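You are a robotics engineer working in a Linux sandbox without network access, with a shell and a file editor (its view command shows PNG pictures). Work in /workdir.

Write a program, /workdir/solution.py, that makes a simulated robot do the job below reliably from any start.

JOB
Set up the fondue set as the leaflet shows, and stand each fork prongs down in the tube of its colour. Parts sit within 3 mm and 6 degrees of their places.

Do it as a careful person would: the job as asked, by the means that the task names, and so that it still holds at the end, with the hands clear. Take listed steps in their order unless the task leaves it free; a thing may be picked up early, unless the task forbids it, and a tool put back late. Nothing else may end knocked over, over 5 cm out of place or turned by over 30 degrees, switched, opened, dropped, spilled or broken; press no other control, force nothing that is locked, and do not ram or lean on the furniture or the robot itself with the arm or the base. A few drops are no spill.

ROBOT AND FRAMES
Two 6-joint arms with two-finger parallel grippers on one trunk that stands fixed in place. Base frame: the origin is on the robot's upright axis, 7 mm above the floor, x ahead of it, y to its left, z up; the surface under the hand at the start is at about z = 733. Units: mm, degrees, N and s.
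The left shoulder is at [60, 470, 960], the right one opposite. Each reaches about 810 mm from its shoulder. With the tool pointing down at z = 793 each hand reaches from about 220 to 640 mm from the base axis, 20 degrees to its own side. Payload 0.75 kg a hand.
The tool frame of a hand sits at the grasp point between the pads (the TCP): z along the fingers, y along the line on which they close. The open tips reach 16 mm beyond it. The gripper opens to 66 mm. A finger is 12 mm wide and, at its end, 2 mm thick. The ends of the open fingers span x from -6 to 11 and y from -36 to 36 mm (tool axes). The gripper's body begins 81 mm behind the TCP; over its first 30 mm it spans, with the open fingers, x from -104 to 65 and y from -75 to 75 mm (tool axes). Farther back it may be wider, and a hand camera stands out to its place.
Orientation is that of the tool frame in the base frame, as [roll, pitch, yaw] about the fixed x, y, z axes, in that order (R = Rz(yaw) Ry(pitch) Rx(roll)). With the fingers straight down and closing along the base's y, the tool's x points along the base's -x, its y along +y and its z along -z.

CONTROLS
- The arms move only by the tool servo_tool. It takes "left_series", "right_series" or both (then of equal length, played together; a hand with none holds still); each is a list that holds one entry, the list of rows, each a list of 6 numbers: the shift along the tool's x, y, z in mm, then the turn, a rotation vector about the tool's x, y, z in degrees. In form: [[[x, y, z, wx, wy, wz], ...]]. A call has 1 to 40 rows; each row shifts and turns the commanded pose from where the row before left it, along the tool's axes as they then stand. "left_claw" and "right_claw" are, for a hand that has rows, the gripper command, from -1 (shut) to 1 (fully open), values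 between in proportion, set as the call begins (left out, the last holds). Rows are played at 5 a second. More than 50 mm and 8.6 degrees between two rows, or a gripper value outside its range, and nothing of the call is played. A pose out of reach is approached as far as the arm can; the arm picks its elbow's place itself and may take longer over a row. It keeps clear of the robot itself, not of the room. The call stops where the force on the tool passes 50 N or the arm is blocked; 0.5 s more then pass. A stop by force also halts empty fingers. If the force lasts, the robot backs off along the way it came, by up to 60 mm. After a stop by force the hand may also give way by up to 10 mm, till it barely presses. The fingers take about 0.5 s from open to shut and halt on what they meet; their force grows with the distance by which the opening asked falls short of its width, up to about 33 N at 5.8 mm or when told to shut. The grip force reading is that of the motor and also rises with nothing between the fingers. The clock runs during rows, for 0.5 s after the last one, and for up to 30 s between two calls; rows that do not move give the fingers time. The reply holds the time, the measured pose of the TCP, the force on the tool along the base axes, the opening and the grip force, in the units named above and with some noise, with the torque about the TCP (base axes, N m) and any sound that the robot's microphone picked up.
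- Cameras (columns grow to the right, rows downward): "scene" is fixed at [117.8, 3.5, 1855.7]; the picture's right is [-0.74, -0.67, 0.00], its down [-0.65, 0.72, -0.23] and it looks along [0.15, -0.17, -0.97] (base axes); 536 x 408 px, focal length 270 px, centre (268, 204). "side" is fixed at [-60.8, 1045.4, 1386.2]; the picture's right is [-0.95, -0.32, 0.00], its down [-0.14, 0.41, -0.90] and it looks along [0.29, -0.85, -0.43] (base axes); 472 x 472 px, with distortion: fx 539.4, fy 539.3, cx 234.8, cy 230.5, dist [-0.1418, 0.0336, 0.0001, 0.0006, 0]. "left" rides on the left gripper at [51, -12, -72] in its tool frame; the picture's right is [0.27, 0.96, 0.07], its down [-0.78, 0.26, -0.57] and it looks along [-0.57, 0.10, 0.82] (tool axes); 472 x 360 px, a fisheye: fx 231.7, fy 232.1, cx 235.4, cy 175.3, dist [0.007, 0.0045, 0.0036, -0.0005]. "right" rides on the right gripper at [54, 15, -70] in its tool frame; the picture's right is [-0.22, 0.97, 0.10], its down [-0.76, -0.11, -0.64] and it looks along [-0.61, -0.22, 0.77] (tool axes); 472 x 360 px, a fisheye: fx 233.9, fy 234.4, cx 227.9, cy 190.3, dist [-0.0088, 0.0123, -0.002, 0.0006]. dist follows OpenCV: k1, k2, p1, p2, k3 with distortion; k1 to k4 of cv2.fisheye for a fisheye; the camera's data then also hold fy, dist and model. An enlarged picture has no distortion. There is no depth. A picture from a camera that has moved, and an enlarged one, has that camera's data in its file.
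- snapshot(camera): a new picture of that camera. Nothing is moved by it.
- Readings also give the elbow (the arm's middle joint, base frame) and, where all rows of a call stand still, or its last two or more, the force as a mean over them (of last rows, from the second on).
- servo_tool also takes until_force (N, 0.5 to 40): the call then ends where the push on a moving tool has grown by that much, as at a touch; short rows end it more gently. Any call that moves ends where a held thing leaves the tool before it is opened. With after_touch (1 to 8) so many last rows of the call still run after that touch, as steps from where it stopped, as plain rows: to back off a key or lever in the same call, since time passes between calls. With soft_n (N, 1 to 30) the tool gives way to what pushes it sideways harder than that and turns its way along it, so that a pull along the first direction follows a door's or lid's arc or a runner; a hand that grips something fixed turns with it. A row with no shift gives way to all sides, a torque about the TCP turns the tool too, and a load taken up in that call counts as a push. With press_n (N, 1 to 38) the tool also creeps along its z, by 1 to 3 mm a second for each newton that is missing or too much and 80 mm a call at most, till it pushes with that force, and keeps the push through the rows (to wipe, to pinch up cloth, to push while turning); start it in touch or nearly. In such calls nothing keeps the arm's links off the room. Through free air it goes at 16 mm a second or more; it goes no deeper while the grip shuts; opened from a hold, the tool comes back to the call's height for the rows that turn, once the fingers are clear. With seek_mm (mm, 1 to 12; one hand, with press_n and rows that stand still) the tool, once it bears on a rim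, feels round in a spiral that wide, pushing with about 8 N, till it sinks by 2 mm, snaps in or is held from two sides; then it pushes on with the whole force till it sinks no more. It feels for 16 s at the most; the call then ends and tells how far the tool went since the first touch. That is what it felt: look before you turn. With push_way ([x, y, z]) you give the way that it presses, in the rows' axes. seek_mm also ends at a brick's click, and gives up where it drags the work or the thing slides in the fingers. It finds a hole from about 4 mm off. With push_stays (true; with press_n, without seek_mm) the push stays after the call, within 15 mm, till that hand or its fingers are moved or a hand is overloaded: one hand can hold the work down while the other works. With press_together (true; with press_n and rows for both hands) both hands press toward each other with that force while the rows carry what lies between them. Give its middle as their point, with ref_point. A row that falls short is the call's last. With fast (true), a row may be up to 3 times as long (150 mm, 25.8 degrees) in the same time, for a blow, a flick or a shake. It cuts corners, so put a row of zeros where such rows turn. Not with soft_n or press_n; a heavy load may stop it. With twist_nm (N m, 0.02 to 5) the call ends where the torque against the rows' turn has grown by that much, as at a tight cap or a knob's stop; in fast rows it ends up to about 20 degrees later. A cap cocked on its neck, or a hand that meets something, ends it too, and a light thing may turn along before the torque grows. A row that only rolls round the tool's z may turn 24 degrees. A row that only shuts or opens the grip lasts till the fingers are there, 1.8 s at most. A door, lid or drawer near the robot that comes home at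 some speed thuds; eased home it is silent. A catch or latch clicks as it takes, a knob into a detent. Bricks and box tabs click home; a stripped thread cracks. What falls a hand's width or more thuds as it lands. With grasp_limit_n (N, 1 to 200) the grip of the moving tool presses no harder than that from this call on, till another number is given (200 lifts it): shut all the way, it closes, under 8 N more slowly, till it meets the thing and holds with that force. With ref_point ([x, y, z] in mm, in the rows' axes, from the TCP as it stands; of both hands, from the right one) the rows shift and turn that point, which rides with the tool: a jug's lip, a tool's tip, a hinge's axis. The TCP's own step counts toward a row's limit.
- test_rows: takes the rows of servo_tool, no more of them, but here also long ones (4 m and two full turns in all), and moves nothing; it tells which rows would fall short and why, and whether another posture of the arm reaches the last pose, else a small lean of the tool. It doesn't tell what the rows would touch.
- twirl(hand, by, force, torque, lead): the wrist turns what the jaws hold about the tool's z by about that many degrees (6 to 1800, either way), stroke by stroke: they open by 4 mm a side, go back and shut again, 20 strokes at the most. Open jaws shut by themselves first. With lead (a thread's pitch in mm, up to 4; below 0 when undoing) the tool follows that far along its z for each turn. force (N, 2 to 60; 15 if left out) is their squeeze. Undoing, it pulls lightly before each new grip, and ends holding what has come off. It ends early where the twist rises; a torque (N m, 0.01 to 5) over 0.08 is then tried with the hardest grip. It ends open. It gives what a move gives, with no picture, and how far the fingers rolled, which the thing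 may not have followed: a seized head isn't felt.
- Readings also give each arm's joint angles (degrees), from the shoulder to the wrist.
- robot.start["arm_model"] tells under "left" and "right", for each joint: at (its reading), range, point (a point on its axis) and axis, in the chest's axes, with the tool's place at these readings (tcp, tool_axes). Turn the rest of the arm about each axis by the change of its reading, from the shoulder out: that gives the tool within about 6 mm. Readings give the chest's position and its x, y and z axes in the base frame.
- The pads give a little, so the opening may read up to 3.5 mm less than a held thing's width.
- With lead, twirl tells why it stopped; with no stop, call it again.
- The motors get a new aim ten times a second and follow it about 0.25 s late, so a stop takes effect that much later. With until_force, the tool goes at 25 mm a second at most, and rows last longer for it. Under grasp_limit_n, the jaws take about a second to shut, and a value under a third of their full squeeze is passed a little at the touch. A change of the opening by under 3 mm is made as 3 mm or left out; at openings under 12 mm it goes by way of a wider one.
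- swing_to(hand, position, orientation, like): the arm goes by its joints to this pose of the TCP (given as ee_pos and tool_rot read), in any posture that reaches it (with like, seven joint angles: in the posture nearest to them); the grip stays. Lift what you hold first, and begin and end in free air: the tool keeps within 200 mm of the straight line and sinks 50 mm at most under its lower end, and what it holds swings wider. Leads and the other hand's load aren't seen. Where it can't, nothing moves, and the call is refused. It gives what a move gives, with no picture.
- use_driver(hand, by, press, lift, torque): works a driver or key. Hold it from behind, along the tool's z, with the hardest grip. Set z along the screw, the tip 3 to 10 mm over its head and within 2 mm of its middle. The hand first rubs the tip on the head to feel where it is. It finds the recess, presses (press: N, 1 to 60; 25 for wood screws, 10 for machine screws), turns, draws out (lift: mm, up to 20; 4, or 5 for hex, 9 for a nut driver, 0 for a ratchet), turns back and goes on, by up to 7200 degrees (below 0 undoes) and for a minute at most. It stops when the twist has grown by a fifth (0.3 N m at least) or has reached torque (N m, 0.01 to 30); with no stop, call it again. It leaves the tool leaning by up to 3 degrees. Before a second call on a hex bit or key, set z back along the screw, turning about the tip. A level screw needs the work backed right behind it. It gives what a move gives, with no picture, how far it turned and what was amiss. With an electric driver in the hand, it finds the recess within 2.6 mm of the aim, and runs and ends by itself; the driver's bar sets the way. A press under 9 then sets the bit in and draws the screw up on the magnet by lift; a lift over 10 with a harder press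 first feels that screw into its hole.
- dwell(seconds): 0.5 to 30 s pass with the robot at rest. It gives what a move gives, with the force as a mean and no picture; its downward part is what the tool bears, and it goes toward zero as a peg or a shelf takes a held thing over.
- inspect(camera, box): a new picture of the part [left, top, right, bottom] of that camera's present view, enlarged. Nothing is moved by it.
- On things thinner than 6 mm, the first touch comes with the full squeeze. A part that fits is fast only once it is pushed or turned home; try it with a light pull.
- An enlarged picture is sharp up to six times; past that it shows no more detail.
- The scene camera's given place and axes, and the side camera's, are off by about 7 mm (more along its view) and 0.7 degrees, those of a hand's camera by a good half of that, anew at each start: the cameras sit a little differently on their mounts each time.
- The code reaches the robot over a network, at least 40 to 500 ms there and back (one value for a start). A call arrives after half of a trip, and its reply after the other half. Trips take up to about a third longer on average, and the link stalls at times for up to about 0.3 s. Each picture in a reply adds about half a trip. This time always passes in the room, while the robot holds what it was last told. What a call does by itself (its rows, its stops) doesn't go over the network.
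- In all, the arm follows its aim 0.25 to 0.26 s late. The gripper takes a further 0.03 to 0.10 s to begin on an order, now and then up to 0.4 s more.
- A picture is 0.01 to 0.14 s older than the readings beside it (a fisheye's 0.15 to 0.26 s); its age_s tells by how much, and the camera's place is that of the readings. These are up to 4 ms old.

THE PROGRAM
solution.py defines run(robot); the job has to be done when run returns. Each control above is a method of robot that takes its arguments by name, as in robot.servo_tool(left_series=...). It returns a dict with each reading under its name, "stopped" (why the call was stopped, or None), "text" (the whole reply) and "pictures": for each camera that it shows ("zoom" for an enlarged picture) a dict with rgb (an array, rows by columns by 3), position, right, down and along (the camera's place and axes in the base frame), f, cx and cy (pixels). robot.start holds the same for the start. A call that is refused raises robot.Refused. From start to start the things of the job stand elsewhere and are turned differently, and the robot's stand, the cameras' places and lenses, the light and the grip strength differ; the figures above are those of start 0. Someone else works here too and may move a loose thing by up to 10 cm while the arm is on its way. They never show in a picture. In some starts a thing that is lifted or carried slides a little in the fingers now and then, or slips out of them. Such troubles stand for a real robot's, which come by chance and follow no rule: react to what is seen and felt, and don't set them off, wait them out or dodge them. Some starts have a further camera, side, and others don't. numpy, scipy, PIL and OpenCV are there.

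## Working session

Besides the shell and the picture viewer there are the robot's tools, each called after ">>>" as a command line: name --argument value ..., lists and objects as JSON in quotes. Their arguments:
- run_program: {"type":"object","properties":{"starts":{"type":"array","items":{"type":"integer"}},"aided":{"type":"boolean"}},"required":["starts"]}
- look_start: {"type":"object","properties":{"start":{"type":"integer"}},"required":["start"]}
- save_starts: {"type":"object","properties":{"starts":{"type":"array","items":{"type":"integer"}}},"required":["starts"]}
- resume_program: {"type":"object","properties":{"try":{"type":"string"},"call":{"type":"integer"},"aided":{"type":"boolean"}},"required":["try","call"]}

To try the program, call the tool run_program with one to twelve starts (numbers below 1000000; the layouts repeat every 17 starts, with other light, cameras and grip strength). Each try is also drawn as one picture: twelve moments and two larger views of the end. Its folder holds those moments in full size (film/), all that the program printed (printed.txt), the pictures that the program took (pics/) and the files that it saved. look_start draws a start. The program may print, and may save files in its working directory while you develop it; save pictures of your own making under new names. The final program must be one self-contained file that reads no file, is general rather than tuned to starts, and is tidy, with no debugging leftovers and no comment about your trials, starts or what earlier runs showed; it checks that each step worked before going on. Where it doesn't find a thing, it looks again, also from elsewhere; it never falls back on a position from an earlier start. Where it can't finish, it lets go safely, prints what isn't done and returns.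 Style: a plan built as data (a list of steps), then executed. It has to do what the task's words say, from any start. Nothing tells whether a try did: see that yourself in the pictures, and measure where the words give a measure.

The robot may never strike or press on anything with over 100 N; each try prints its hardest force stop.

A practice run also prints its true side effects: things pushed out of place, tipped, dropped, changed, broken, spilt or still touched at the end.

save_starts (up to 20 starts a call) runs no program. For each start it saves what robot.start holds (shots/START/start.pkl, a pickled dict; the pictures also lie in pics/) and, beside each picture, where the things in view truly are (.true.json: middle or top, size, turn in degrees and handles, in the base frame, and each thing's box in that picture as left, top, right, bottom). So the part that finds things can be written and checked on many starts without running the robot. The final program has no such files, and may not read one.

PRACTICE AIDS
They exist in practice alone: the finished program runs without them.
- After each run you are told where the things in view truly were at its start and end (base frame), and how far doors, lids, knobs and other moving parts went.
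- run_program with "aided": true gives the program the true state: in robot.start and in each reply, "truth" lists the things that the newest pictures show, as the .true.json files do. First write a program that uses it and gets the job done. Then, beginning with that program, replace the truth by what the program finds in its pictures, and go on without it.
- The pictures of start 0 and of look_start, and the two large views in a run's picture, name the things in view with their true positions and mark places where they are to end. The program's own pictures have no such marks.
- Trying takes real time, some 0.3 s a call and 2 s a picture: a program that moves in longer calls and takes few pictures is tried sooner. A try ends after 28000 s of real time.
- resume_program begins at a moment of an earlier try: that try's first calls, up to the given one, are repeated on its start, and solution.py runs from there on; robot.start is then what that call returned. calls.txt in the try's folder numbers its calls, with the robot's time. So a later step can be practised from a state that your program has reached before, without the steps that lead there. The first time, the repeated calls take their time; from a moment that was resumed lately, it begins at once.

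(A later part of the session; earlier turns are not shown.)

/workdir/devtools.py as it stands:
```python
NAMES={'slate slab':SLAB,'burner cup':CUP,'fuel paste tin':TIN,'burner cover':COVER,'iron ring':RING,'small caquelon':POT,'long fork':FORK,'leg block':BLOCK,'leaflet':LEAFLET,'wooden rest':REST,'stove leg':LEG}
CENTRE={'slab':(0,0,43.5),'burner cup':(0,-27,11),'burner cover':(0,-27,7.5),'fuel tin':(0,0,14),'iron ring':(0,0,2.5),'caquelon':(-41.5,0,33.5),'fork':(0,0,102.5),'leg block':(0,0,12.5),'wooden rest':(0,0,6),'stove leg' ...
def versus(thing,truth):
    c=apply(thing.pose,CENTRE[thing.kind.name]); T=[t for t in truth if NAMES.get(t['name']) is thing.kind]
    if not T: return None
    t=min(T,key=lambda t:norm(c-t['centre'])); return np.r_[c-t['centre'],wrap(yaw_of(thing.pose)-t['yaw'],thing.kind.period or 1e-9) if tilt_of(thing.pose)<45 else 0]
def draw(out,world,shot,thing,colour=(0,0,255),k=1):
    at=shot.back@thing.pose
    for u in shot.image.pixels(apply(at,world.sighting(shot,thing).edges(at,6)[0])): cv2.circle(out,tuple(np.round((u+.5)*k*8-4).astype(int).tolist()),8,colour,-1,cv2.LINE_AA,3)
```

```bash
cd /workdir && ls && wc -l src/*.py devtools.py dev_tail.py && cat src/a_geo.py src/b_shape.py src/c_parts.py
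```

```text
__pycache__
build.sh
calib1.py
calib2.py
calib3.py
calib4.py
calib5.py
calib6.py
calib7.py
dev.py
dev_tail.py
devtools.py
exp1.py
exp2.py
exp_head.py
fing.py
fing2.py
fric.py
grip0.py
leaf.py
montage.py
ortho0.py
pics
runs
shapes_dev.py
shots
solution.py
src
start0
t2.py
t_col.py
t_plan.py
t_pot.py
t_q.py
t_q2.py
t_top.py
t_v.py
tab.py
truth.py
v
x_ctl.py
x_keep.py
x_modes.py
x_views.py
  120 src/a_geo.py
  182 src/b_shape.py
  128 src/c_parts.py
  223 src/d_view.py
   94 src/e_belief.py
  102 src/f_top.py
  298 src/g_arm.py
  199 src/h_world.py
  214 src/i_plan.py
  174 src/j_work.py
   31 src/k_main.py
    9 devtools.py
   76 dev_tail.py
 1850 total
"""Sets up the fondue set as its leaflet shows and stands the forks in their tubes.

Every part is a small solid model. The edges of these models are fitted to the pictures, and one
filter keeps the poses of the parts together with the errors of the cameras and of the arms.
"""

import functools
import itertools
import math
from dataclasses import dataclass, field

import cv2
import numpy as np
from scipy.spatial.transform import Rotation

# ---------------------------------------------------------------------------
# Poses: 4 x 4 matrices, millimetres and degrees
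# ---------------------------------------------------------------------------

UP = np.array([0.0, 0.0, 1.0])


def pose(position=(0, 0, 0), rotation=None):
    result = np.eye(4)
    result[:3, 3] = position
    if rotation is not None:
        result[:3, :3] = rotation
    return result


def turn(axis, degrees):
    """A rotation about the x (0), y (1) or z (2) axis, as a pose."""
    c, s = math.cos(math.radians(degrees)), math.sin(math.radians(degrees))
    i, j = (axis + 1) % 3, (axis + 2) % 3
    result = np.eye(4)
    result[i, i], result[i, j], result[j, i], result[j, j] = c, -s, s, c
    return result


def shift(x=0.0, y=0.0, z=0.0):
    return pose((x, y, z))


def flat(x, y, z, yaw):
    return shift(x, y, z) @ turn(2, yaw)


def inverse(t):
    return pose(-t[:3, :3].T @ t[:3, 3], t[:3, :3].T)


def apply(t, points):
    return np.asarray(points, float) @ t[:3, :3].T + t[:3, 3]


def from_rotvec(degrees):
    return cv2.Rodrigues(np.radians(np.asarray(degrees, float)))[0]


def to_rotvec(rotation):
    return np.degrees(Rotation.from_matrix(rotation[:3, :3]).as_rotvec())


def step(vector):
    """The pose given by a shift and a rotation vector."""
    return pose(vector[:3], from_rotvec(vector[3:]))


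def unstep(t):
    return np.r_[t[:3, 3], to_rotvec(t)]


def adjoint(t):
    """Carries a small step along the axes of t into the frame in which t is given."""
    result = np.zeros((6, 6))
    result[:3, :3] = result[3:, 3:] = t[:3, :3]
    result[:3, 3:] = np.radians(np.cross(t[:3, 3], t[:3, :3].T).T)
    return result


def loose(sigma, about=np.eye(4)):
    """The covariance of a pose that may be off by these amounts along and round the axes of about."""
    root = adjoint(about) * np.asarray(sigma, float)
    return root @ root.T


def yaw_of(t):
    return math.degrees(math.atan2(t[1, 0], t[0, 0]))


def tilt_of(t):
    return math.degrees(math.acos(np.clip(t[2, 2], -1, 1)))


def wrap(degrees, period=360.0):
    return (degrees + period / 2) % period - period / 2


def unit(vectors):
    vectors = np.asarray(vectors, float)
    return vectors / np.maximum(np.linalg.norm(vectors, axis=-1, keepdims=True), 1e-9)


def norm(vector):
    return float(np.linalg.norm(vector))


def blend(a, b, share):
    """The pose that lies this share of the straight way from a to b."""
    rotation = a[:3, :3] @ from_rotvec(share * to_rotvec(a[:3, :3].T @ b[:3, :3]))
    return pose(a[:3, 3] + share * (b[:3, 3] - a[:3, 3]), rotation)


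def gap(a, b):
    """Distance and angle between two poses."""
    return norm(a[:3, 3] - b[:3, 3]), norm(to_rotvec(a[:3, :3].T @ b[:3, :3]))


def polar(radius, degrees, z=0.0):
    return shift(radius * math.cos(math.radians(degrees)), radius * math.sin(math.radians(degrees)), z)


# ---------------------------------------------------------------------------
# Shapes: solids, and the edges by which a camera sees them
# ---------------------------------------------------------------------------

def spread(length, spacing, least=2):
    count = int(np.clip(length / spacing, least, 160))
    return (np.arange(count) + 0.5) / count


class Round:
    """A cylinder or cone along the z of its frame, with an optional bore."""

    def __init__(self, at, z0, z1, r0, r1=None, bore=0.0, edges="top bottom flank bore"):
        self.at, self.back = at, inverse(at)
        self.z0, self.z1, self.r0, self.r1 = z0, z1, r0, r0 if r1 is None else r1
        self.bore, self.edges = bore, edges.split()
        self.middle = apply(at, [0, 0, (z0 + z1) / 2])
        self.radius = math.hypot((z1 - z0) / 2, max(self.r0, self.r1))
        self.corners = apply(at, [[x, y, z] for z, r in ((z0, r0), (z1, self.r1)) for x in (-r, r) for y in (-r, r)])

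    def outline(self, eye, spacing):
        eye = apply(self.back, eye)
        circles = {"top": (self.z1, self.r1), "bottom": (self.z0, self.r0), "bore": (self.z1, self.bore)}
        found = []
        for name, (z, r) in circles.items():
            if name in self.edges and r > 0:
                a = 2 * np.pi * spread(2 * np.pi * r, spacing, 8)
                found.append((np.c_[r * np.cos(a), r * np.sin(a), np.full_like(a, z)],
                              np.c_[-np.sin(a), np.cos(a), 0 * a]))
        away = math.hypot(eye[0], eye[1])
        level = self.r0 + (self.r1 - self.r0) * (eye[2] - self.z0) / (self.z1 - self.z0)
        if "flank" in self.edges and abs(level) < 0.95 * away:
            for sign in (-1, 1):
                a = math.atan2(eye[1], eye[0]) + sign * math.acos(level / away)
                low = np.array([self.r0 * math.cos(a), self.r0 * math.sin(a), self.z0])
                high = np.array([self.r1 * math.cos(a), self.r1 * math.sin(a), self.z1])
                share = spread(self.z1 - self.z0, spacing)[:, None]
                found.append((low + share * (high - low), np.tile(unit(high - low), (len(share), 1))))
        return [(apply(self.at, p), t @ self.at[:3, :3].T) for p, t in found]

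    def hides(self, points, eye, margin):
        start = apply(self.back, points)
        ray = apply(self.back, eye) - start
        rise = np.where(np.abs(ray[:, 2]) < 1e-6, 1e-6, ray[:, 2])
        low, high = (self.z0 - margin - start[:, 2]) / rise, (self.z1 + margin - start[:, 2]) / rise
        enter, leave = np.maximum(np.minimum(low, high), 0), np.minimum(np.maximum(low, high), 1)
        nearest = -(start[:, :2] * ray[:, :2]).sum(1) / np.maximum((ray[:, :2] ** 2).sum(1), 1e-9)
        probes = start + np.stack([enter, leave, np.clip(nearest, enter, leave)])[..., None] * ray
        r = np.hypot(probes[..., 0], probes[..., 1])
        wall = self.r0 + (self.r1 - self.r0) * (probes[..., 2] - self.z0) / (self.z1 - self.z0)
        hit = (enter < leave) & (r < wall + margin).any(0)
        return hit & (r[:2].max(0) > self.bore - margin) if self.bore else hit

    def distance(self, points):
        p = apply(self.back, points)
        r = np.hypot(p[..., 0], p[..., 1])
        share = np.clip((p[..., 2] - self.z0) / (self.z1 - self.z0), 0, 1)
        across = r - (self.r0 + (self.r1 - self.r0) * share)
        if self.bore:
            across = np.maximum(across, self.bore - r)
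        along = np.maximum(self.z0 - p[..., 2], p[..., 2] - self.z1)
        return np.hypot(np.maximum(across, 0), np.maximum(along, 0)) + np.minimum(np.maximum(across, along), 0)


class Block:
    """A box between two corners; with a fillet, only its silhouette counts as an edge."""

    def __init__(self, low, high, at=np.eye(4), fillet=0.0, edges=True):
        self.at = at @ pose(np.add(low, high) / 2)
        self.back, self.half = inverse(self.at), np.subtract(high, low) / 2
        self.fillet, self.edges = fillet, edges
        self.middle, self.radius = self.at[:3, 3], norm(self.half)
        self.corners = apply(at, list(itertools.product(*zip(low, high))))

    def outline(self, eye, spacing):
        eye, core, found = apply(self.back, eye), self.half - self.fillet, []
        for k, si, sj in itertools.product(range(3) if self.edges else (), (-1, 1), (-1, 1)):
            i, j = (k + 1) % 3, (k + 2) % 3
            faces = int(si * eye[i] > self.half[i]) + int(sj * eye[j] > self.half[j])
            if faces == 0 or (faces == 2 and self.fillet):
                continue
            corner, tangent = np.zeros(3), np.eye(3)[k]
            corner[i], corner[j] = si * core[i], sj * core[j]
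            outward = unit(np.cross(tangent, eye - corner))
            corner += self.fillet * outward * np.sign(si * outward[i] + sj * outward[j])
            along = (2 * spread(2 * core[k], spacing) - 1)[:, None] * core[k]
            found.append((apply(self.at, corner + along * tangent), np.tile(self.at[:3, k], (len(along), 1))))
        return found

    def hides(self, points, eye, margin):
        start = apply(self.back, points)
        ray = apply(self.back, eye) - start
        ray = np.where(np.abs(ray) < 1e-6, 1e-6, ray)
        half = self.half + (margin if margin > 0 else margin - 0.35 * self.fillet)
        low, high = (-half - start) / ray, (half - start) / ray
        enter, leave = np.minimum(low, high).max(1), np.maximum(low, high).min(1)
        return (np.maximum(enter, 0) < np.minimum(leave, 1)) & bool(half.min() > 0)

    def distance(self, points):
        d = np.abs(apply(self.back, points)) - self.half
        return np.linalg.norm(np.maximum(d, 0), axis=-1) + np.minimum(d.max(-1), 0)


class Wedge:
    """The solid between two rectangles, each given as (z, x from, x to, y from, y to)."""

    def __init__(self, first, second, edges=()):
        self.corners = np.array([[x, y, z] for z, x0, x1, y0, y1 in (first, second)
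                                 for x, y in ((x0, y0), (x1, y0), (x1, y1), (x0, y1))], float)
        self.edges = edges
        self.middle = self.corners.mean(0)
        self.radius = np.linalg.norm(self.corners - self.middle, axis=1).max()
        a, b, c = self.corners[[[0, 1, 2, 3, 0, 4], [1, 2, 3, 0, 1, 5], [4, 5, 6, 7, 2, 6]]]
        normals = unit(np.cross(b - a, c - a))
        self.normals = normals * np.sign(((a - self.middle) * normals).sum(1, keepdims=True))
        self.levels = (self.normals * a).sum(1)

    def outline(self, eye, spacing):
        found = []
        for a, b in (self.corners[list(edge)] for edge in self.edges):
            share = spread(norm(b - a), spacing)[:, None]
            found.append((a + share * (b - a), np.tile(unit(b - a), (len(share), 1))))
        return found

    def hides(self, points, eye, margin):
        room = self.levels + margin - points @ self.normals.T
        speed = (eye - points) @ self.normals.T
        reach = room / np.where(np.abs(speed) < 1e-6, 1e-6, speed)
        enter, leave = np.where(speed <= -1e-6, reach, 0).max(1), np.where(speed > -1e-6, reach, 1).min(1)
        return np.maximum(enter, 0) < np.minimum(leave, 1)

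    def distance(self, points):
        return (points @ self.normals.T - self.levels).max(-1)

    def surface(self, spacing):
        found = []
        for face in ((0, 1, 5, 4), (1, 2, 6, 5), (2, 3, 7, 6), (3, 0, 4, 7), (0, 1, 2, 3), (4, 5, 6, 7)):
            a, b, c, d = self.corners[list(face)]
            for share in np.linspace(0, 1, round(norm(d - a) / spacing) + 2):
                first, last = a + share * (d - a), b + share * (c - b)
                found.append(np.linspace(first, last, round(norm(last - first) / spacing) + 2))
        return thin_out(np.vstack(found), 0.5 * spacing)


def thin_out(points, cell):
    return points[np.unique(np.round(points / cell), axis=0, return_index=True)[1]]


class Shape:
    def __init__(self, *solids):
        self.solids = solids
        self.middle = np.average([s.middle for s in solids], 0, [s.radius ** 2 for s in solids])
        self.corners = np.vstack([s.corners for s in solids])
        self.radius = max(norm(s.middle - self.middle) + s.radius for s in solids)

    def outline(self, eye, spacing):
        """Points on the edges, their tangents, and the number of the edge of each point."""
        found = [edge for solid in self.solids for edge in solid.outline(eye, spacing)]
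        numbers = np.concatenate([np.full(len(p), k) for k, (p, _) in enumerate(found)])
        return np.vstack([p for p, _ in found]), np.vstack([t for _, t in found]), numbers

    def hides(self, points, eye, margin=-0.25):
        """Which points the shape, grown by the margin, hides from the eye."""
        hidden = np.zeros(len(points), bool)
        rays = unit(points - eye)
        for solid in self.solids:
            to_solid = solid.middle - eye
            near = to_solid @ to_solid - (rays @ to_solid) ** 2 < (solid.radius + 2 * abs(margin)) ** 2
            near &= ~hidden
            if near.any():
                hidden[near] = solid.hides(points[near], eye, margin)
        return hidden

    def distance(self, points):
        return np.min([solid.distance(points) for solid in self.solids], 0)

    def surface(self, spacing):
        """Points on all edges and flanks."""
        eyes = self.middle + 5000 * np.array([[1, 0.1, 0.3], [-0.1, 1, -0.3], [-1, -0.1, -0.3], [0.1, -1, 0.3]])
        return thin_out(np.vstack([self.outline(eye, spacing)[0] for eye in eyes]), 0.5 * spacing)


# ---------------------------------------------------------------------------
# The parts of the set: their shapes, and the ways to grip them
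# ---------------------------------------------------------------------------

HERE = np.eye(4)
FINGER_TIP, FINGER_MIDDLE, FINGER_HALF = 16.0, 3.0, 5.7
TIPS = np.array([FINGER_MIDDLE, 0, FINGER_TIP])
WIDEST = 66.0


@dataclass
class Grasp:
    """The tool's pose in the part's frame, the width gripped, and the opening that passes over it."""
    at: np.ndarray
    width: float
    opening: float
    cost: float


def pinches(point, closing, down, width, opening, depth, leans, cost=0.0):
    """Grasps of a point that lean from the direction down, with the finger tips so deep beyond it."""
    found = []
    for y, lean in itertools.product((unit(closing), -unit(closing)), leans):
        slant = math.radians(min(abs(lean), 35))
        inset = (depth - FINGER_HALF * math.sin(slant)) / math.cos(slant)
        frame = pose(point, np.c_[np.cross(y, down), y, down])
        at = frame @ turn(1, lean) @ shift(-FINGER_MIDDLE, 0, inset - FINGER_TIP)
        found.append(Grasp(at, width, opening, cost + (lean / 40) ** 2))
    return found


def all_round(grasps, angles):
    return [Grasp(turn(2, a) @ g.at, g.width, g.opening, g.cost) for a in angles for g in grasps]


@dataclass
class Kind:
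    name: str
    shape: Shape
    rests: tuple = (HERE,)      # the poses in which it lies on a table
    period: float = 360.0       # the turn about its z that leaves it as it was
    mass: float = 0.0
    level: bool = True          # whether it is carried without being tipped
    anchor: tuple = (0, 0, 0)   # the point by which it is searched for
    grasps: list = field(default_factory=list)

    def __post_init__(self):
        self.points = self.shape.surface(5.0)
        self.grips = np.array([grasp.at for grasp in self.grasps])
        self.turns = np.array([turn(2, angle) for angle in np.arange(0, 360, self.period or 15)])


def burner_handle(z):
    return (Block((-2.8, -50.3, z - 1.5), (2.8, -34, z + 1.5), fillet=0.01),
            Block((-5.7, -88, z - 5.1), (5.7, -50.3, z + 5.1), fillet=2))


X_AXIS, Y_AXIS = np.eye(3)[:2]
LEANS = (-40, -30, -20, -10, 0, 10, 20, 30, 40)
SEAT = shift(-45, 0, 15)
SOCKETS = [SEAT @ polar(66, angle) for angle in (90, 210, 330)]
TUBES = [shift(112, y, 15) for y in (-66, -22, 22, 66)]
BLOCK_HOLES = [shift(x, 0, 5) for x in (-42, 0, 42)]
FLOOR = shift(z=2)      # of the seat, the sockets and the tubes
POT_HANDLE = shift(-70, 0, 49.6) @ turn(1, -84.4)
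POT_WALL = turn(1, 3.6)[:3, :3]

SLAB = Kind("slab", Shape(
    Block((-140, -90, 0), (140, 90, 15)),
    Round(SEAT, 0, 6.3, 39, bore=35, edges="bore"), Round(SEAT, 6.3, 8, 39, bore=36.5, edges="top bore"),
    *[Round(at, 0, 23.9, 10, bore=6.3, edges="bore flank") for at in SOCKETS],
    *[Round(at, 23.9, 25, 10, bore=7.5, edges="top bore") for at in SOCKETS],
    *[Round(at, 0, 58, 7.8, bore=4.8, edges="flank") for at in TUBES],
    *[Round(at, 58, 70, 9.2, bore=4.8, edges="bottom flank bore") for at in TUBES],
    *[Round(at, 70, 72, 9.2, bore=7, edges="top bore") for at in TUBES]))

CUP = Kind("burner cup", Shape(
    Round(HERE, 1, 22, 34, bore=31.1), Round(HERE, 0, 4, 33, edges=""), *burner_handle(14.4)),
    mass=0.03, grasps=pinches((0, -64, 14.4), X_AXIS, -UP, 11.4, 26, 9, LEANS)
    + all_round(pinches((32, 0, 17), X_AXIS, -UP, 4, 18, 6, LEANS, 1.0), range(-30, 211, 30)))

TIN = Kind("fuel tin", Shape(Round(HERE, 0, 28, 29.5), Round(HERE, 27, 28, 27.3, edges="top")),
           period=0, mass=0.03, grasps=pinches((0, 0, 25), Y_AXIS, -UP, 59, WIDEST, 4.5, LEANS))

COVER = Kind("burner cover", Shape(
    Round(HERE, 0, 15, 34, bore=13), *[Round(polar(22, a), 14, 15, 3.35, edges="top") for a in range(0, 360, 45)],
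    *burner_handle(9.5)),
    mass=0.02, grasps=pinches((0, -64, 9.5), X_AXIS, -UP, 11.4, 26, 7.5, LEANS)
    + all_round(pinches((22.8, 0, 13), X_AXIS, -UP, 22, 33, 4, LEANS, 2.0), range(-45, 226, 45)))

LEG = Kind("stove leg", Shape(
    Round(HERE, 0, 80, 6), Round(HERE, 80, 87, 3.4, edges="flank"), Round(HERE, 87, 89, 3.4, 1.3, edges="top flank")),
    rests=(HERE, shift(z=6) @ turn(1, 90) @ shift(z=-44)), period=0, mass=0.02, level=False,
    grasps=pinches((0, 0, 68), Y_AXIS, -UP, 12, 26, 7, (-65, -50, -40, -30, -20, 20, 30, 40, 50, 65)))

RING = Kind("iron ring", Shape(
    Round(HERE, 0, 5, 78, bore=50), *[Round(polar(66, a), 4, 5, 4, edges="top") for a in (90, 210, 330)]),
    period=120, mass=0.11,
    grasps=all_round(pinches((64, 0, 2.5), X_AXIS, -UP, 28, 44, 10, LEANS)
                     + pinches((64, 0, 2.5), X_AXIS, -UP, 28, 44, 1.7, LEANS, 1.5), (-10, 10, 30, 50, 70)))

POT = Kind("caquelon", Shape(
    Round(HERE, 0, 7.3, 57, 60.7, edges="bottom flank"), Round(HERE, 6, 7.3, 54.5, edges="top"),
    Round(HERE, 7.3, 29, 60.7, 71.8, bore=61.5, edges="flank top"),
    Round(HERE, 29, 63.6, 71.8, 74, bore=70.9, edges="top bore flank"),
    Round(POT_HANDLE, 3, 22.3, 5.9, edges="flank"), Round(POT_HANDLE, 22.3, 82.8, 8.9)),
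    mass=0.12, grasps=all_round(pinches((71.9, 0, 54), POT_WALL @ X_AXIS, POT_WALL @ -UP, 3, 24, 10, LEANS),
                                range(-135, 136, 15)))

FORK = Kind("fork", Shape(
    Block((-6, -6, 180), (6, 6, 205), fillet=2), Block((-6, -6, 125), (6, 6, 180), fillet=2),
    Round(HERE, 40, 125, 2, edges="flank"), Round(HERE, 0, 40, 3.5, edges="")),
    rests=(shift(z=6) @ turn(1, -90) @ shift(z=-102.5),), period=90, mass=0.01, level=False, anchor=(0, 0, 192.5),
    grasps=pinches((0, 0, 158), Y_AXIS, -X_AXIS, 12, 24, 4.3, (-45, -35, -25, -12, 0, 12, 25, 35, 45)))

BLOCK = Kind("leg block", Shape(Block((-62, -26, 0), (62, 26, 25))), period=180)

REST = Kind("wooden rest", Shape(
    Block((-40, -75, 0), (-30, 75, 12)), Block((30, -75, 0), (40, 75, 12)), Block((-30, -7, 0), (30, 7, 5))),
    period=180)

LEAFLET = Kind("leaflet", Shape(Block((-210, 0, -2), (210, 297, 0), turn(0, 62), fillet=0.01),
                                Block((59, 13, 0), (166, 82, 0.1), turn(0, 62), fillet=0.01)))

# The forks' caps and the tubes' collars against grey, as logarithms: red over green, and yellow over blue.
COLOURS = {"red": (0.74, 0.5), "yellow": (0.04, 0.76), "green": (-0.45, 0.12), "blue": (-0.29, -0.52)}
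```

```bash
cd /workdir && cat src/d_view.py src/e_belief.py src/f_top.py
```

```text
# ---------------------------------------------------------------------------
# Pictures: projecting edges into them and measuring where the edges lie
# ---------------------------------------------------------------------------

def camera_pose(picture):
    axes = np.c_[picture["right"], picture["down"], picture["along"]]
    u, _, v = np.linalg.svd(axes)
    return pose(picture["position"], u @ v)


class Image:
    """A picture without distortion; its axes may be turned against those of its camera."""

    def __init__(self, picture, turned=np.eye(4)):
        self.rgb = np.ascontiguousarray(picture["rgb"])
        self.f = float(picture["f"])
        self.centre = np.array([picture["cx"], picture["cy"]], float) - 0.5
        self.turned = turned
        self.size = np.array(self.rgb.shape[1::-1])
        self.tones = np.log(self.rgb.astype(np.float32) + 30)
        self.blurred = {}

    def smooth(self, sigma):
        if sigma not in self.blurred:
            self.blurred[sigma] = cv2.GaussianBlur(self.tones, (0, 0), sigma)
        return self.blurred[sigma]

    def maps(self):
        return edge_maps(self.smooth(0.8), 1)

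    def pixels(self, points):
        return points[..., :2] / np.maximum(points[..., 2:], 1e-3) * self.f + self.centre

    def contains(self, pixels, border=2):
        return ((pixels >= border) & (pixels <= self.size - 1 - border)).all(-1)

    def colours(self, points):
        pixels = self.pixels(points)
        x, y = np.round(pixels[self.contains(pixels)]).astype(int).T
        return self.tones[y, x]

    def normals(self, points, tangents):
        """Unit normals of the projected edges, and the pixels that a millimetre of edge covers."""
        along = (tangents[:, :2] - points[:, :2] / points[:, 2:] * tangents[:, 2:]) / points[:, 2:] * self.f
        length = np.linalg.norm(along, axis=1)
        return np.c_[-along[:, 1], along[:, 0]] / np.maximum(length, 1e-9)[:, None], length

    def edges_across(self, pixels, normals, reach, blur, keep=4):
        """The offsets along each normal at which edges lie, and their strengths from 0 to 1."""
        stride = max(0.5, 0.6 * blur)
        offsets = np.arange(-math.ceil(reach / stride) - 2, math.ceil(reach / stride) + 3) * stride
        tangents = np.c_[normals[:, 1], -normals[:, 0]]
        line = pixels[:, None] + offsets[None, :, None] * normals[:, None]
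        side = 1.2 * blur * tangents[:, None]
        strips = [cv2.remap(self.smooth(blur), (line + k * side).astype(np.float32), None, cv2.INTER_CUBIC,
                            borderMode=cv2.BORDER_REPLICATE) for k in (-1, 0, 1)]
        across = np.linalg.norm(np.gradient(sum(strips) / 3, stride, axis=1), axis=2)
        along = np.linalg.norm(strips[2] - strips[0], axis=2) / (2.4 * blur)
        before, here, after = across[:, :-2], across[:, 1:-1], across[:, 2:]
        contrast = (np.maximum(here - 1.5 * along[:, 1:-1], 0) * math.hypot(blur, 0.8)) ** 2
        strength = contrast / (contrast + 0.05 ** 2) * (0.7 + 0.3 * contrast / (contrast + 0.2 ** 2))
        strength *= (here > before) & (here >= after) & self.contains(line[:, 1:-1], 1)
        peak = offsets[1:-1] + stride * 0.5 * (before - after) / np.minimum(before - 2 * here + after, -1e-9)
        best = np.argsort(-strength * np.exp(-0.5 * (offsets[1:-1] / reach) ** 2), axis=1)[:, :keep]
        strength = np.take_along_axis(strength, best, 1)
        return np.where(strength > 0, np.take_along_axis(peak, best, 1), 0), strength


DIRECTIONS = 12


def edge_maps(tones, slack):
    """For each edge direction, how well each pixel serves as such an edge, at half the picture's size."""
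    gx, gy = cv2.Scharr(tones, -1, 1, 0, scale=1 / 32), cv2.Scharr(tones, -1, 0, 1, scale=1 / 32)
    xx, yy, xy = (sum(cv2.split(product)) for product in (gx * gx, gy * gy, gx * gy))
    power = np.hypot(xx - yy, 2 * xy)
    angle = 0.5 * np.arctan2(2 * xy, xx - yy)
    ridge = power / (cv2.dilate(power, np.ones((3, 3))) + 1e-9)
    strength = 255 * power / (power + 0.04 ** 2) * ridge
    kernel = cv2.getStructuringElement(cv2.MORPH_ELLIPSE, (2 * slack + 1,) * 2)
    maps = []
    for k in range(DIRECTIONS):
        fit = np.cos(angle - np.float32(k * np.pi / DIRECTIONS)) ** 2
        fit *= fit * fit
        single = cv2.dilate((strength * fit * fit).astype(np.uint8), kernel)
        maps.append(cv2.GaussianBlur(single, (0, 0), 1.2)[::2, ::2].astype(np.uint16))
    return maps


def match_edges(maps, pixels, normals, low, size):
    """The mean edge response of at most 250 points, shifted from low on in steps of two pixels."""
    total = np.zeros(size[::-1], np.uint16)
    bins = np.round(np.arctan2(normals[:, 1], normals[:, 0]) / np.pi * DIRECTIONS).astype(int) % DIRECTIONS
    height, width = maps[0].shape
    for (x, y), k in zip(np.round((pixels + low) / 2).astype(int).tolist(), bins.tolist()):
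        x0, y0, x1, y1 = max(x, 0), max(y, 0), min(x + size[0], width), min(y + size[1], height)
        if x0 < x1 and y0 < y1:
            total[y0 - y:y1 - y, x0 - x:x1 - x] += maps[k][y0:y1, x0:x1]
    return total.astype(np.float32) / (255 * max(len(pixels), 1))


def some(count, most):
    return np.unique(np.linspace(0, count - 1, min(count, most)).astype(int))


@dataclass
class Fit:
    """A shape's pose in the axes of a picture, and what the edges tell about a step from there."""
    at: np.ndarray
    score: float = 0.0
    length: float = 0.0
    information: np.ndarray = None
    pull: np.ndarray = None


class Sighting:
    """One shape in one picture, behind the shapes that may hide it (each with its pose and a margin)."""

    def __init__(self, image, shape, screens=()):
        self.image, self.shape, self.screens = image, shape, screens

    def scale(self, at):
        """Pixels per millimetre."""
        return self.image.f / max(apply(at, self.shape.middle)[2], 60.0)

    def edges(self, at, pitch=4.0):
        """The visible edge points, their tangents, edge numbers, and the share of pitch that each covers."""
        eye, spacing = inverse(at)[:3, 3], pitch / self.scale(at)
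        points, tangents, numbers = self.shape.outline(eye, spacing)
        seen = apply(at, points)
        keep = np.flatnonzero((seen[:, 2] > 15) & self.image.contains(self.image.pixels(seen)))
        keep = keep[~self.shape.hides(points[keep], eye)]
        for shape, place, margin in self.screens:
            back = inverse(place)
            keep = keep[~shape.hides(apply(back, seen[keep]), back[:3, 3], margin)]
        stretch = self.image.normals(seen[keep], tangents[keep] @ at[:3, :3].T)[1]
        return points[keep], tangents[keep], numbers[keep], np.minimum(1, stretch * spacing / pitch)

    def slopes(self, at, points, tangents):
        """The edge points' pixels and normals, and how a step of the shape moves them along the normals."""
        seen = apply(at, points)
        normals = self.image.normals(seen, tangents @ at[:3, :3].T)[0]
        slope = np.c_[normals, -(normals * seen[:, :2]).sum(1) / seen[:, 2]] * self.image.f / seen[:, 2:] @ at[:3, :3]
        return self.image.pixels(seen), normals, np.c_[slope, np.radians(np.cross(points, slope))]

    def fit(self, expected, covariance):
        """The best fit among the poses that the covariance allows."""
        points, tangents, _, cover = self.edges(expected, 8.0)
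        if cover.sum() < 5:
            return Fit(expected)
        slopes = self.slopes(expected, points, tangents)[2]
        doubt = float(np.sqrt(np.percentile(((slopes @ covariance) * slopes).sum(1), 90)))
        if doubt < 2.5:
            return self.settle(expected, expected, covariance, doubt + 0.7)
        starts = self.guesses(expected, covariance, points[cover > 0.4], tangents[cover > 0.4])
        fits = [self.settle(start, expected, covariance, 3.5) for start in starts]
        surprise = [self.surprise(fit, expected, covariance) for fit in fits]
        return max(zip(fits, surprise), key=lambda pair: pair[0].score - 0.003 * pair[1])[0]

    @staticmethod
    def surprise(fit, expected, covariance):
        off = unstep(inverse(expected) @ fit.at)
        return float(off @ np.linalg.solve(covariance + 0.1 ** 2 * np.eye(6), off))

    def guesses(self, expected, covariance, points, tangents, keep=3):
        """Poses drawn from the covariance, each slid over the picture to where its edges match best."""
        if len(points) < 5:
            return [expected]
        chosen = some(len(points), 160)
        points, tangents, image = points[chosen], tangents[chosen], self.image
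        middle = points[np.argmin(np.linalg.norm(points - points.mean(0), axis=1))]
        seen = apply(expected, middle)
        across = np.c_[np.eye(2), -seen[:2] / seen[2]] * image.f / seen[2] @ expected[:3, :3]
        moves = np.c_[across, np.radians(np.cross(middle, across))]
        spot = moves @ covariance @ moves.T + 2.0 * np.eye(2)
        gain = covariance @ moves.T @ np.linalg.inv(spot)
        values, vectors = np.linalg.eigh(covariance - gain @ moves @ covariance)
        root = vectors * np.sqrt(np.maximum(values, 0))
        bend = np.sqrt(np.percentile(((self.slopes(expected, points, tangents)[2] @ root) ** 2).sum(1), 90))
        draws = np.random.default_rng(0).normal(size=(int(np.clip(2 * bend ** 2, 1, 150)), 6))
        draws[0] = 0
        reach = 2 * np.ceil(np.clip(1.7 * np.sqrt(np.diag(spot)), 2, 90)).astype(int)
        shifts = np.stack(np.meshgrid(*(np.arange(-r, r + 1, 2) for r in reach)), -1)
        penalty = 0.004 * ((shifts @ np.linalg.inv(spot)) * shifts).sum(-1)
        found = []
        for draw in draws:
            at = expected @ step(root @ draw)
            pixels, normals, _ = self.slopes(at, points, tangents)
            response = match_edges(image.maps, pixels, normals, -reach, tuple(reach + 1)) - penalty
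            best = np.unravel_index(response.argmax(), response.shape)
            aim = image.pixels(apply(at, middle)) + shifts[best]
            for _ in range(3):
                at = at @ step(gain @ (aim - image.pixels(apply(at, middle))))
            found.append((response[best] - 0.002 * draw @ draw, at))
        return [at for _, at in sorted(found, key=lambda pair: -pair[0])[:keep]]

    def settle(self, at, expected, covariance, slack):
        """Draws the shape onto the edges near it, with a tolerance in pixels that shrinks by rounds."""
        finest = max(0.9, 0.25 * self.scale(at))
        rounds = [s for s in slack * 0.65 ** np.arange(6) if s > 1.1 * finest] + [finest] * 2
        for sigma in rounds:
            points, tangents, numbers, cover = self.edges(at)
            if cover.sum() < 8:
                return Fit(at)
            pixels, normals, slopes = self.slopes(at, points, tangents)
            offsets, strength = self.image.edges_across(pixels, normals, 2.5 * sigma + 1, 0.8)
            back, move = unstep(inverse(at) @ expected), np.zeros(6)
            for _ in range(4):
                near = strength * np.exp(-0.5 * ((offsets - (slopes @ move)[:, None]) / sigma) ** 2)
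                shares = near / (near.sum(1, keepdims=True) + 0.15) * cover[:, None]
                # The points of one edge share its errors, so a long edge counts for less than their sum.
                crowd = np.bincount(numbers, shares.sum(1))[numbers]
                weights = shares / ((0.6 * sigma) ** 2 + crowd * (0.25 * finest) ** 2)[:, None]
                information = slopes.T @ (slopes * weights.sum(1)[:, None])
                pull = slopes.T @ (weights * offsets).sum(1)
                move = back + covariance @ np.linalg.solve(np.eye(6) + information @ covariance,
                                                           pull - information @ back)
            at = at @ step(move)
        score = float(near.max(1) @ cover / cover.sum())
        return Fit(at, score, 4.0 * cover.sum() / self.scale(at), information, pull - information @ move)


# ---------------------------------------------------------------------------
# What is believed about every pose, and how surely
# ---------------------------------------------------------------------------

class Belief:
    """A Kalman filter over small corrections to all frames."""

    def __init__(self):
        self.mean, self.covariance = np.zeros(0), np.zeros((0, 0))

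    def allot(self, count):
        first = len(self.mean)
        self.mean, self.covariance = np.pad(self.mean, (0, count)), np.pad(self.covariance, (0, count))
        return slice(first, first + count)

    def fade(self, index, covariance, keep=0.0):
        """Keeps this share of what is known about these corrections; the rest is drawn anew."""
        self.mean[index] *= keep
        self.covariance[index, :] *= keep
        self.covariance[:, index] *= keep
        self.covariance[index, index] += (1 - keep ** 2) * covariance

    @staticmethod
    def link(frame, other):
        """How the corrections move a frame against another, along the axes of the first."""
        return adjoint(inverse(frame.pose)) @ (frame.slopes() - other.slopes())

    def doubt(self, frame, other):
        link = self.link(frame, other)
        return link @ self.covariance @ link.T

    def absorb(self, frame, other, at, information, pull=np.zeros(6)):
        """Takes in a measurement which says that the frame has the pose at in the other frame."""
        prior = self.mean.copy()
        for _ in range(3):
            link = self.link(frame, other)
            off = unstep(inverse(other.pose @ at) @ frame.pose) + link @ (prior - self.mean)
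            spill = self.covariance @ link.T
            gain = spill @ np.linalg.inv(np.eye(6) + information @ link @ spill)
            self.mean = prior + gain @ (pull - information @ off)
        self.covariance -= gain @ information @ spill.T
        self.covariance = (self.covariance + self.covariance.T) / 2


class Frame:
    """A pose within a parent frame (or the base frame), with its correction in the belief."""

    def __init__(self, belief, parent=None, local=HERE, covariance=np.zeros((6, 6))):
        self.belief, self.index = belief, belief.allot(6)
        self.put(parent, local, covariance)

    def put(self, parent, local, covariance):
        self.parent, self.nominal = parent, local
        self.belief.fade(self.index, covariance)

    def loosen(self, covariance):
        self.belief.covariance[self.index, self.index] += covariance

    @property
    def local(self):
        return self.nominal @ step(self.belief.mean[self.index])

    @property
    def pose(self):
        return self.parent.pose @ self.local if self.parent else self.local

    def slopes(self):
        slopes = self.parent.slopes() if self.parent else np.zeros((6, len(self.belief.mean)))
        slopes[:, self.index] += adjoint(self.pose)
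        return slopes


class Thing(Frame):
    """A part or an obstacle. It has no parent for as long as its place isn't known."""

    def __init__(self, belief, kind, colour=None):
        super().__init__(belief)
        self.kind, self.colour = kind, colour
        self.name = f"{colour} {kind.name}" if colour else kind.name
        self.seated = False

    @property
    def located(self):
        return self.parent.located if isinstance(self.parent, Thing) else self.parent is not None

    @property
    def shape(self):
        return self.kind.shape

    @property
    def middle(self):
        return apply(self.pose, self.shape.middle)


# ---------------------------------------------------------------------------
# The table from above: where each kind of thing may lie
# ---------------------------------------------------------------------------

AREA = np.array([[130.0, -740.0], [820.0, 600.0]])      # the part of the table that the arms reach
DOWNWARD = turn(0, 180)


def tile_boxes(picture, height):
    """Boxes of the overhead picture that cover the table at about a pixel per millimetre."""
    grid = np.stack(np.meshgrid(*(np.arange(a, b + 1, 30) for a, b in AREA.T), [height]), -1).reshape(-1, 3)
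    seen, whole = apply(inverse(camera_pose(picture)), grid), Image(picture)
    pixels = whole.pixels(seen)
    pixels = pixels[whole.contains(pixels, 0)]
    size = whole.size * max(1 / 5.5, whole.f / np.median(seen[:, 2]))
    low, high = pixels.min(0), pixels.max(0)
    counts = np.ceil((high - low - 0.06 * size) / (0.94 * size)).astype(int)
    corners = itertools.product(*map(np.linspace, low, high - size, counts))
    return [[*map(float, corner), *map(float, corner + size)] for corner in map(np.array, corners)
            if (np.abs(pixels - corner - size / 2) < 0.47 * size).all(1).any()]


def join_tiles(whole, tiles, eye, height):
    """One picture from the place of the camera that looks straight down."""
    f, (x, y) = eye[2, 3] - height, eye[:2, 3]
    cx, cy = x - AREA[0, 0], AREA[1, 1] - y
    size = (int(AREA[1, 0] - AREA[0, 0]) + 360, int(AREA[1, 1] - AREA[0, 1]))
    turned = pose(rotation=eye[:3, :3].T @ DOWNWARD[:3, :3])
    rays = turned[:3, :3] @ np.linalg.inv([[f, 0, cx - 0.5], [0, f, cy - 0.5], [0, 0, 1]])
    total = np.full((size[1], size[0], 4), 1e-9, np.float32)
    for picture in [whole, *tiles]:
        rows, columns = (np.minimum(np.arange(n), np.arange(n)[::-1]) for n in picture["rgb"].shape[:2])
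        weight = np.clip((np.minimum.outer(rows, columns) - 1) / 12, 0, 1) * (1e-4 if picture is whole else 1)
        lens = np.array([[picture["f"], 0, picture["cx"] - 0.5], [0, picture["f"], picture["cy"] - 0.5], [0, 0, 1]])
        layers = np.dstack([picture["rgb"] * weight[..., None], weight]).astype(np.float32)
        total += cv2.warpPerspective(layers, lens @ rays, size, flags=cv2.INTER_LINEAR | cv2.WARP_INVERSE_MAP)
    rgb = np.clip(total[..., :3] / total[..., 3:] + 0.5, 0, 255).astype(np.uint8)
    return Image(dict(rgb=rgb, f=f, cx=cx, cy=cy), turned)


class TopSearch:
    """Slides and turns the level edges of a shape over the table, each at its own height."""

    def __init__(self, image):
        self.image, self.maps = image, edge_maps(image.smooth(0.9), 2)
        self.corner = shift(AREA[0, 0], AREA[1, 1]) @ DOWNWARD
        self.size = tuple(((AREA[1] - AREA[0] + [100, 0]) // 2).astype(int).tolist())
        self.cells = apply(self.corner, np.stack(np.meshgrid(*map(np.arange, self.size), [0]), -1)[:, :, 0] * 2)

    def level_maps(self, table, height):
        plane = (table @ shift(z=height) @ self.corner)[:3, [0, 1, 3]] * [2, 2, 1]
        lens = np.c_[np.eye(2) * self.image.f, self.image.centre] / 2
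        warp, size = np.r_[lens, [UP]] @ plane, (self.size[0] + 80, self.size[1])
        return [cv2.warpPerspective(m, warp, size, flags=cv2.INTER_LINEAR | cv2.WARP_INVERSE_MAP) for m in self.maps]

    @staticmethod
    def template(shape, rest):
        """The level edges that show from above; short edges get more than their share of the points."""
        back = inverse(rest)
        eyes = [apply(back, polar(r, a, 5000)[:3, 3]) for r, a in ((1, 0), (900, 10), (900, 130), (900, 250))]
        points, tangents, numbers = shape.outline(eyes[0], 1.5)
        keep = ~np.any([shape.hides(points, eye) for eye in eyes], 0) & (np.abs(tangents @ rest[2, :3]) < 0.3)
        shares = np.cumsum(keep / np.sqrt(np.bincount(numbers)[numbers]))
        chosen = np.searchsorted(shares, spread(keep.sum(), 2.0) * shares[-1])
        return apply(rest, points[chosen]), tangents[chosen] @ rest[:3, :3].T

    def candidates(self, table, kind, rest, yaws, weights, count):
        """The best poses on the table (given in the picture's axes), with a weight for each place of the anchor."""
        points, tangents = self.template(kind.shape, rest)
        levels = np.round(points[:, 2] / 7)
        groups = [(levels == n, self.level_maps(table, points[levels == n, 2].mean())) for n in np.unique(levels)]
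        anchor = apply(rest, kind.anchor)
        best, best_yaw = np.zeros(weights.shape, np.float32), np.zeros(weights.shape)
        for yaw in yaws:
            spin = (DOWNWARD @ turn(2, yaw))[:3, :3]
            pixels, normals = (points - anchor) @ spin[:2].T, tangents @ spin[[1, 0]].T * [-1, 1]
            response = sum(match_edges(maps, pixels[g], normals[g], 0, self.size) * np.float32(g.mean())
                           for g, maps in groups)
            best_yaw[response > best] = yaw
            best = np.maximum(best, response)
        best *= weights
        found = []
        for _ in range(count):
            row, column = np.unravel_index(best.argmax(), best.shape)
            if best[row, column] > 0.1:
                found.append(flat(*self.cells[row, column], best_yaw[row, column]) @ shift(*-anchor[:2]) @ rest)
            cv2.circle(best, (int(column), int(row)), 5, 0.0, -1)
        return found


def chroma(tones):
    return np.stack([tones[..., 0] - tones[..., 1], (tones[..., 0] + tones[..., 1]) / 2 - tones[..., 2]], -1)


def likeness(tones, grey, colour):
    """From 0 to 1, how much more these tones resemble a colour than the other colours, wood or grey."""
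    references = np.array([COLOURS[colour], *(v for k, v in COLOURS.items() if k != colour), (0.18, 0.4), (0, 0)])
    distances = ((chroma(tones - grey)[..., None, :] - references) ** 2).sum(-1)
    shares = np.exp((distances.min(-1, keepdims=True) - distances) / 0.06)
    return shares[..., 0] / shares.sum(-1)
```

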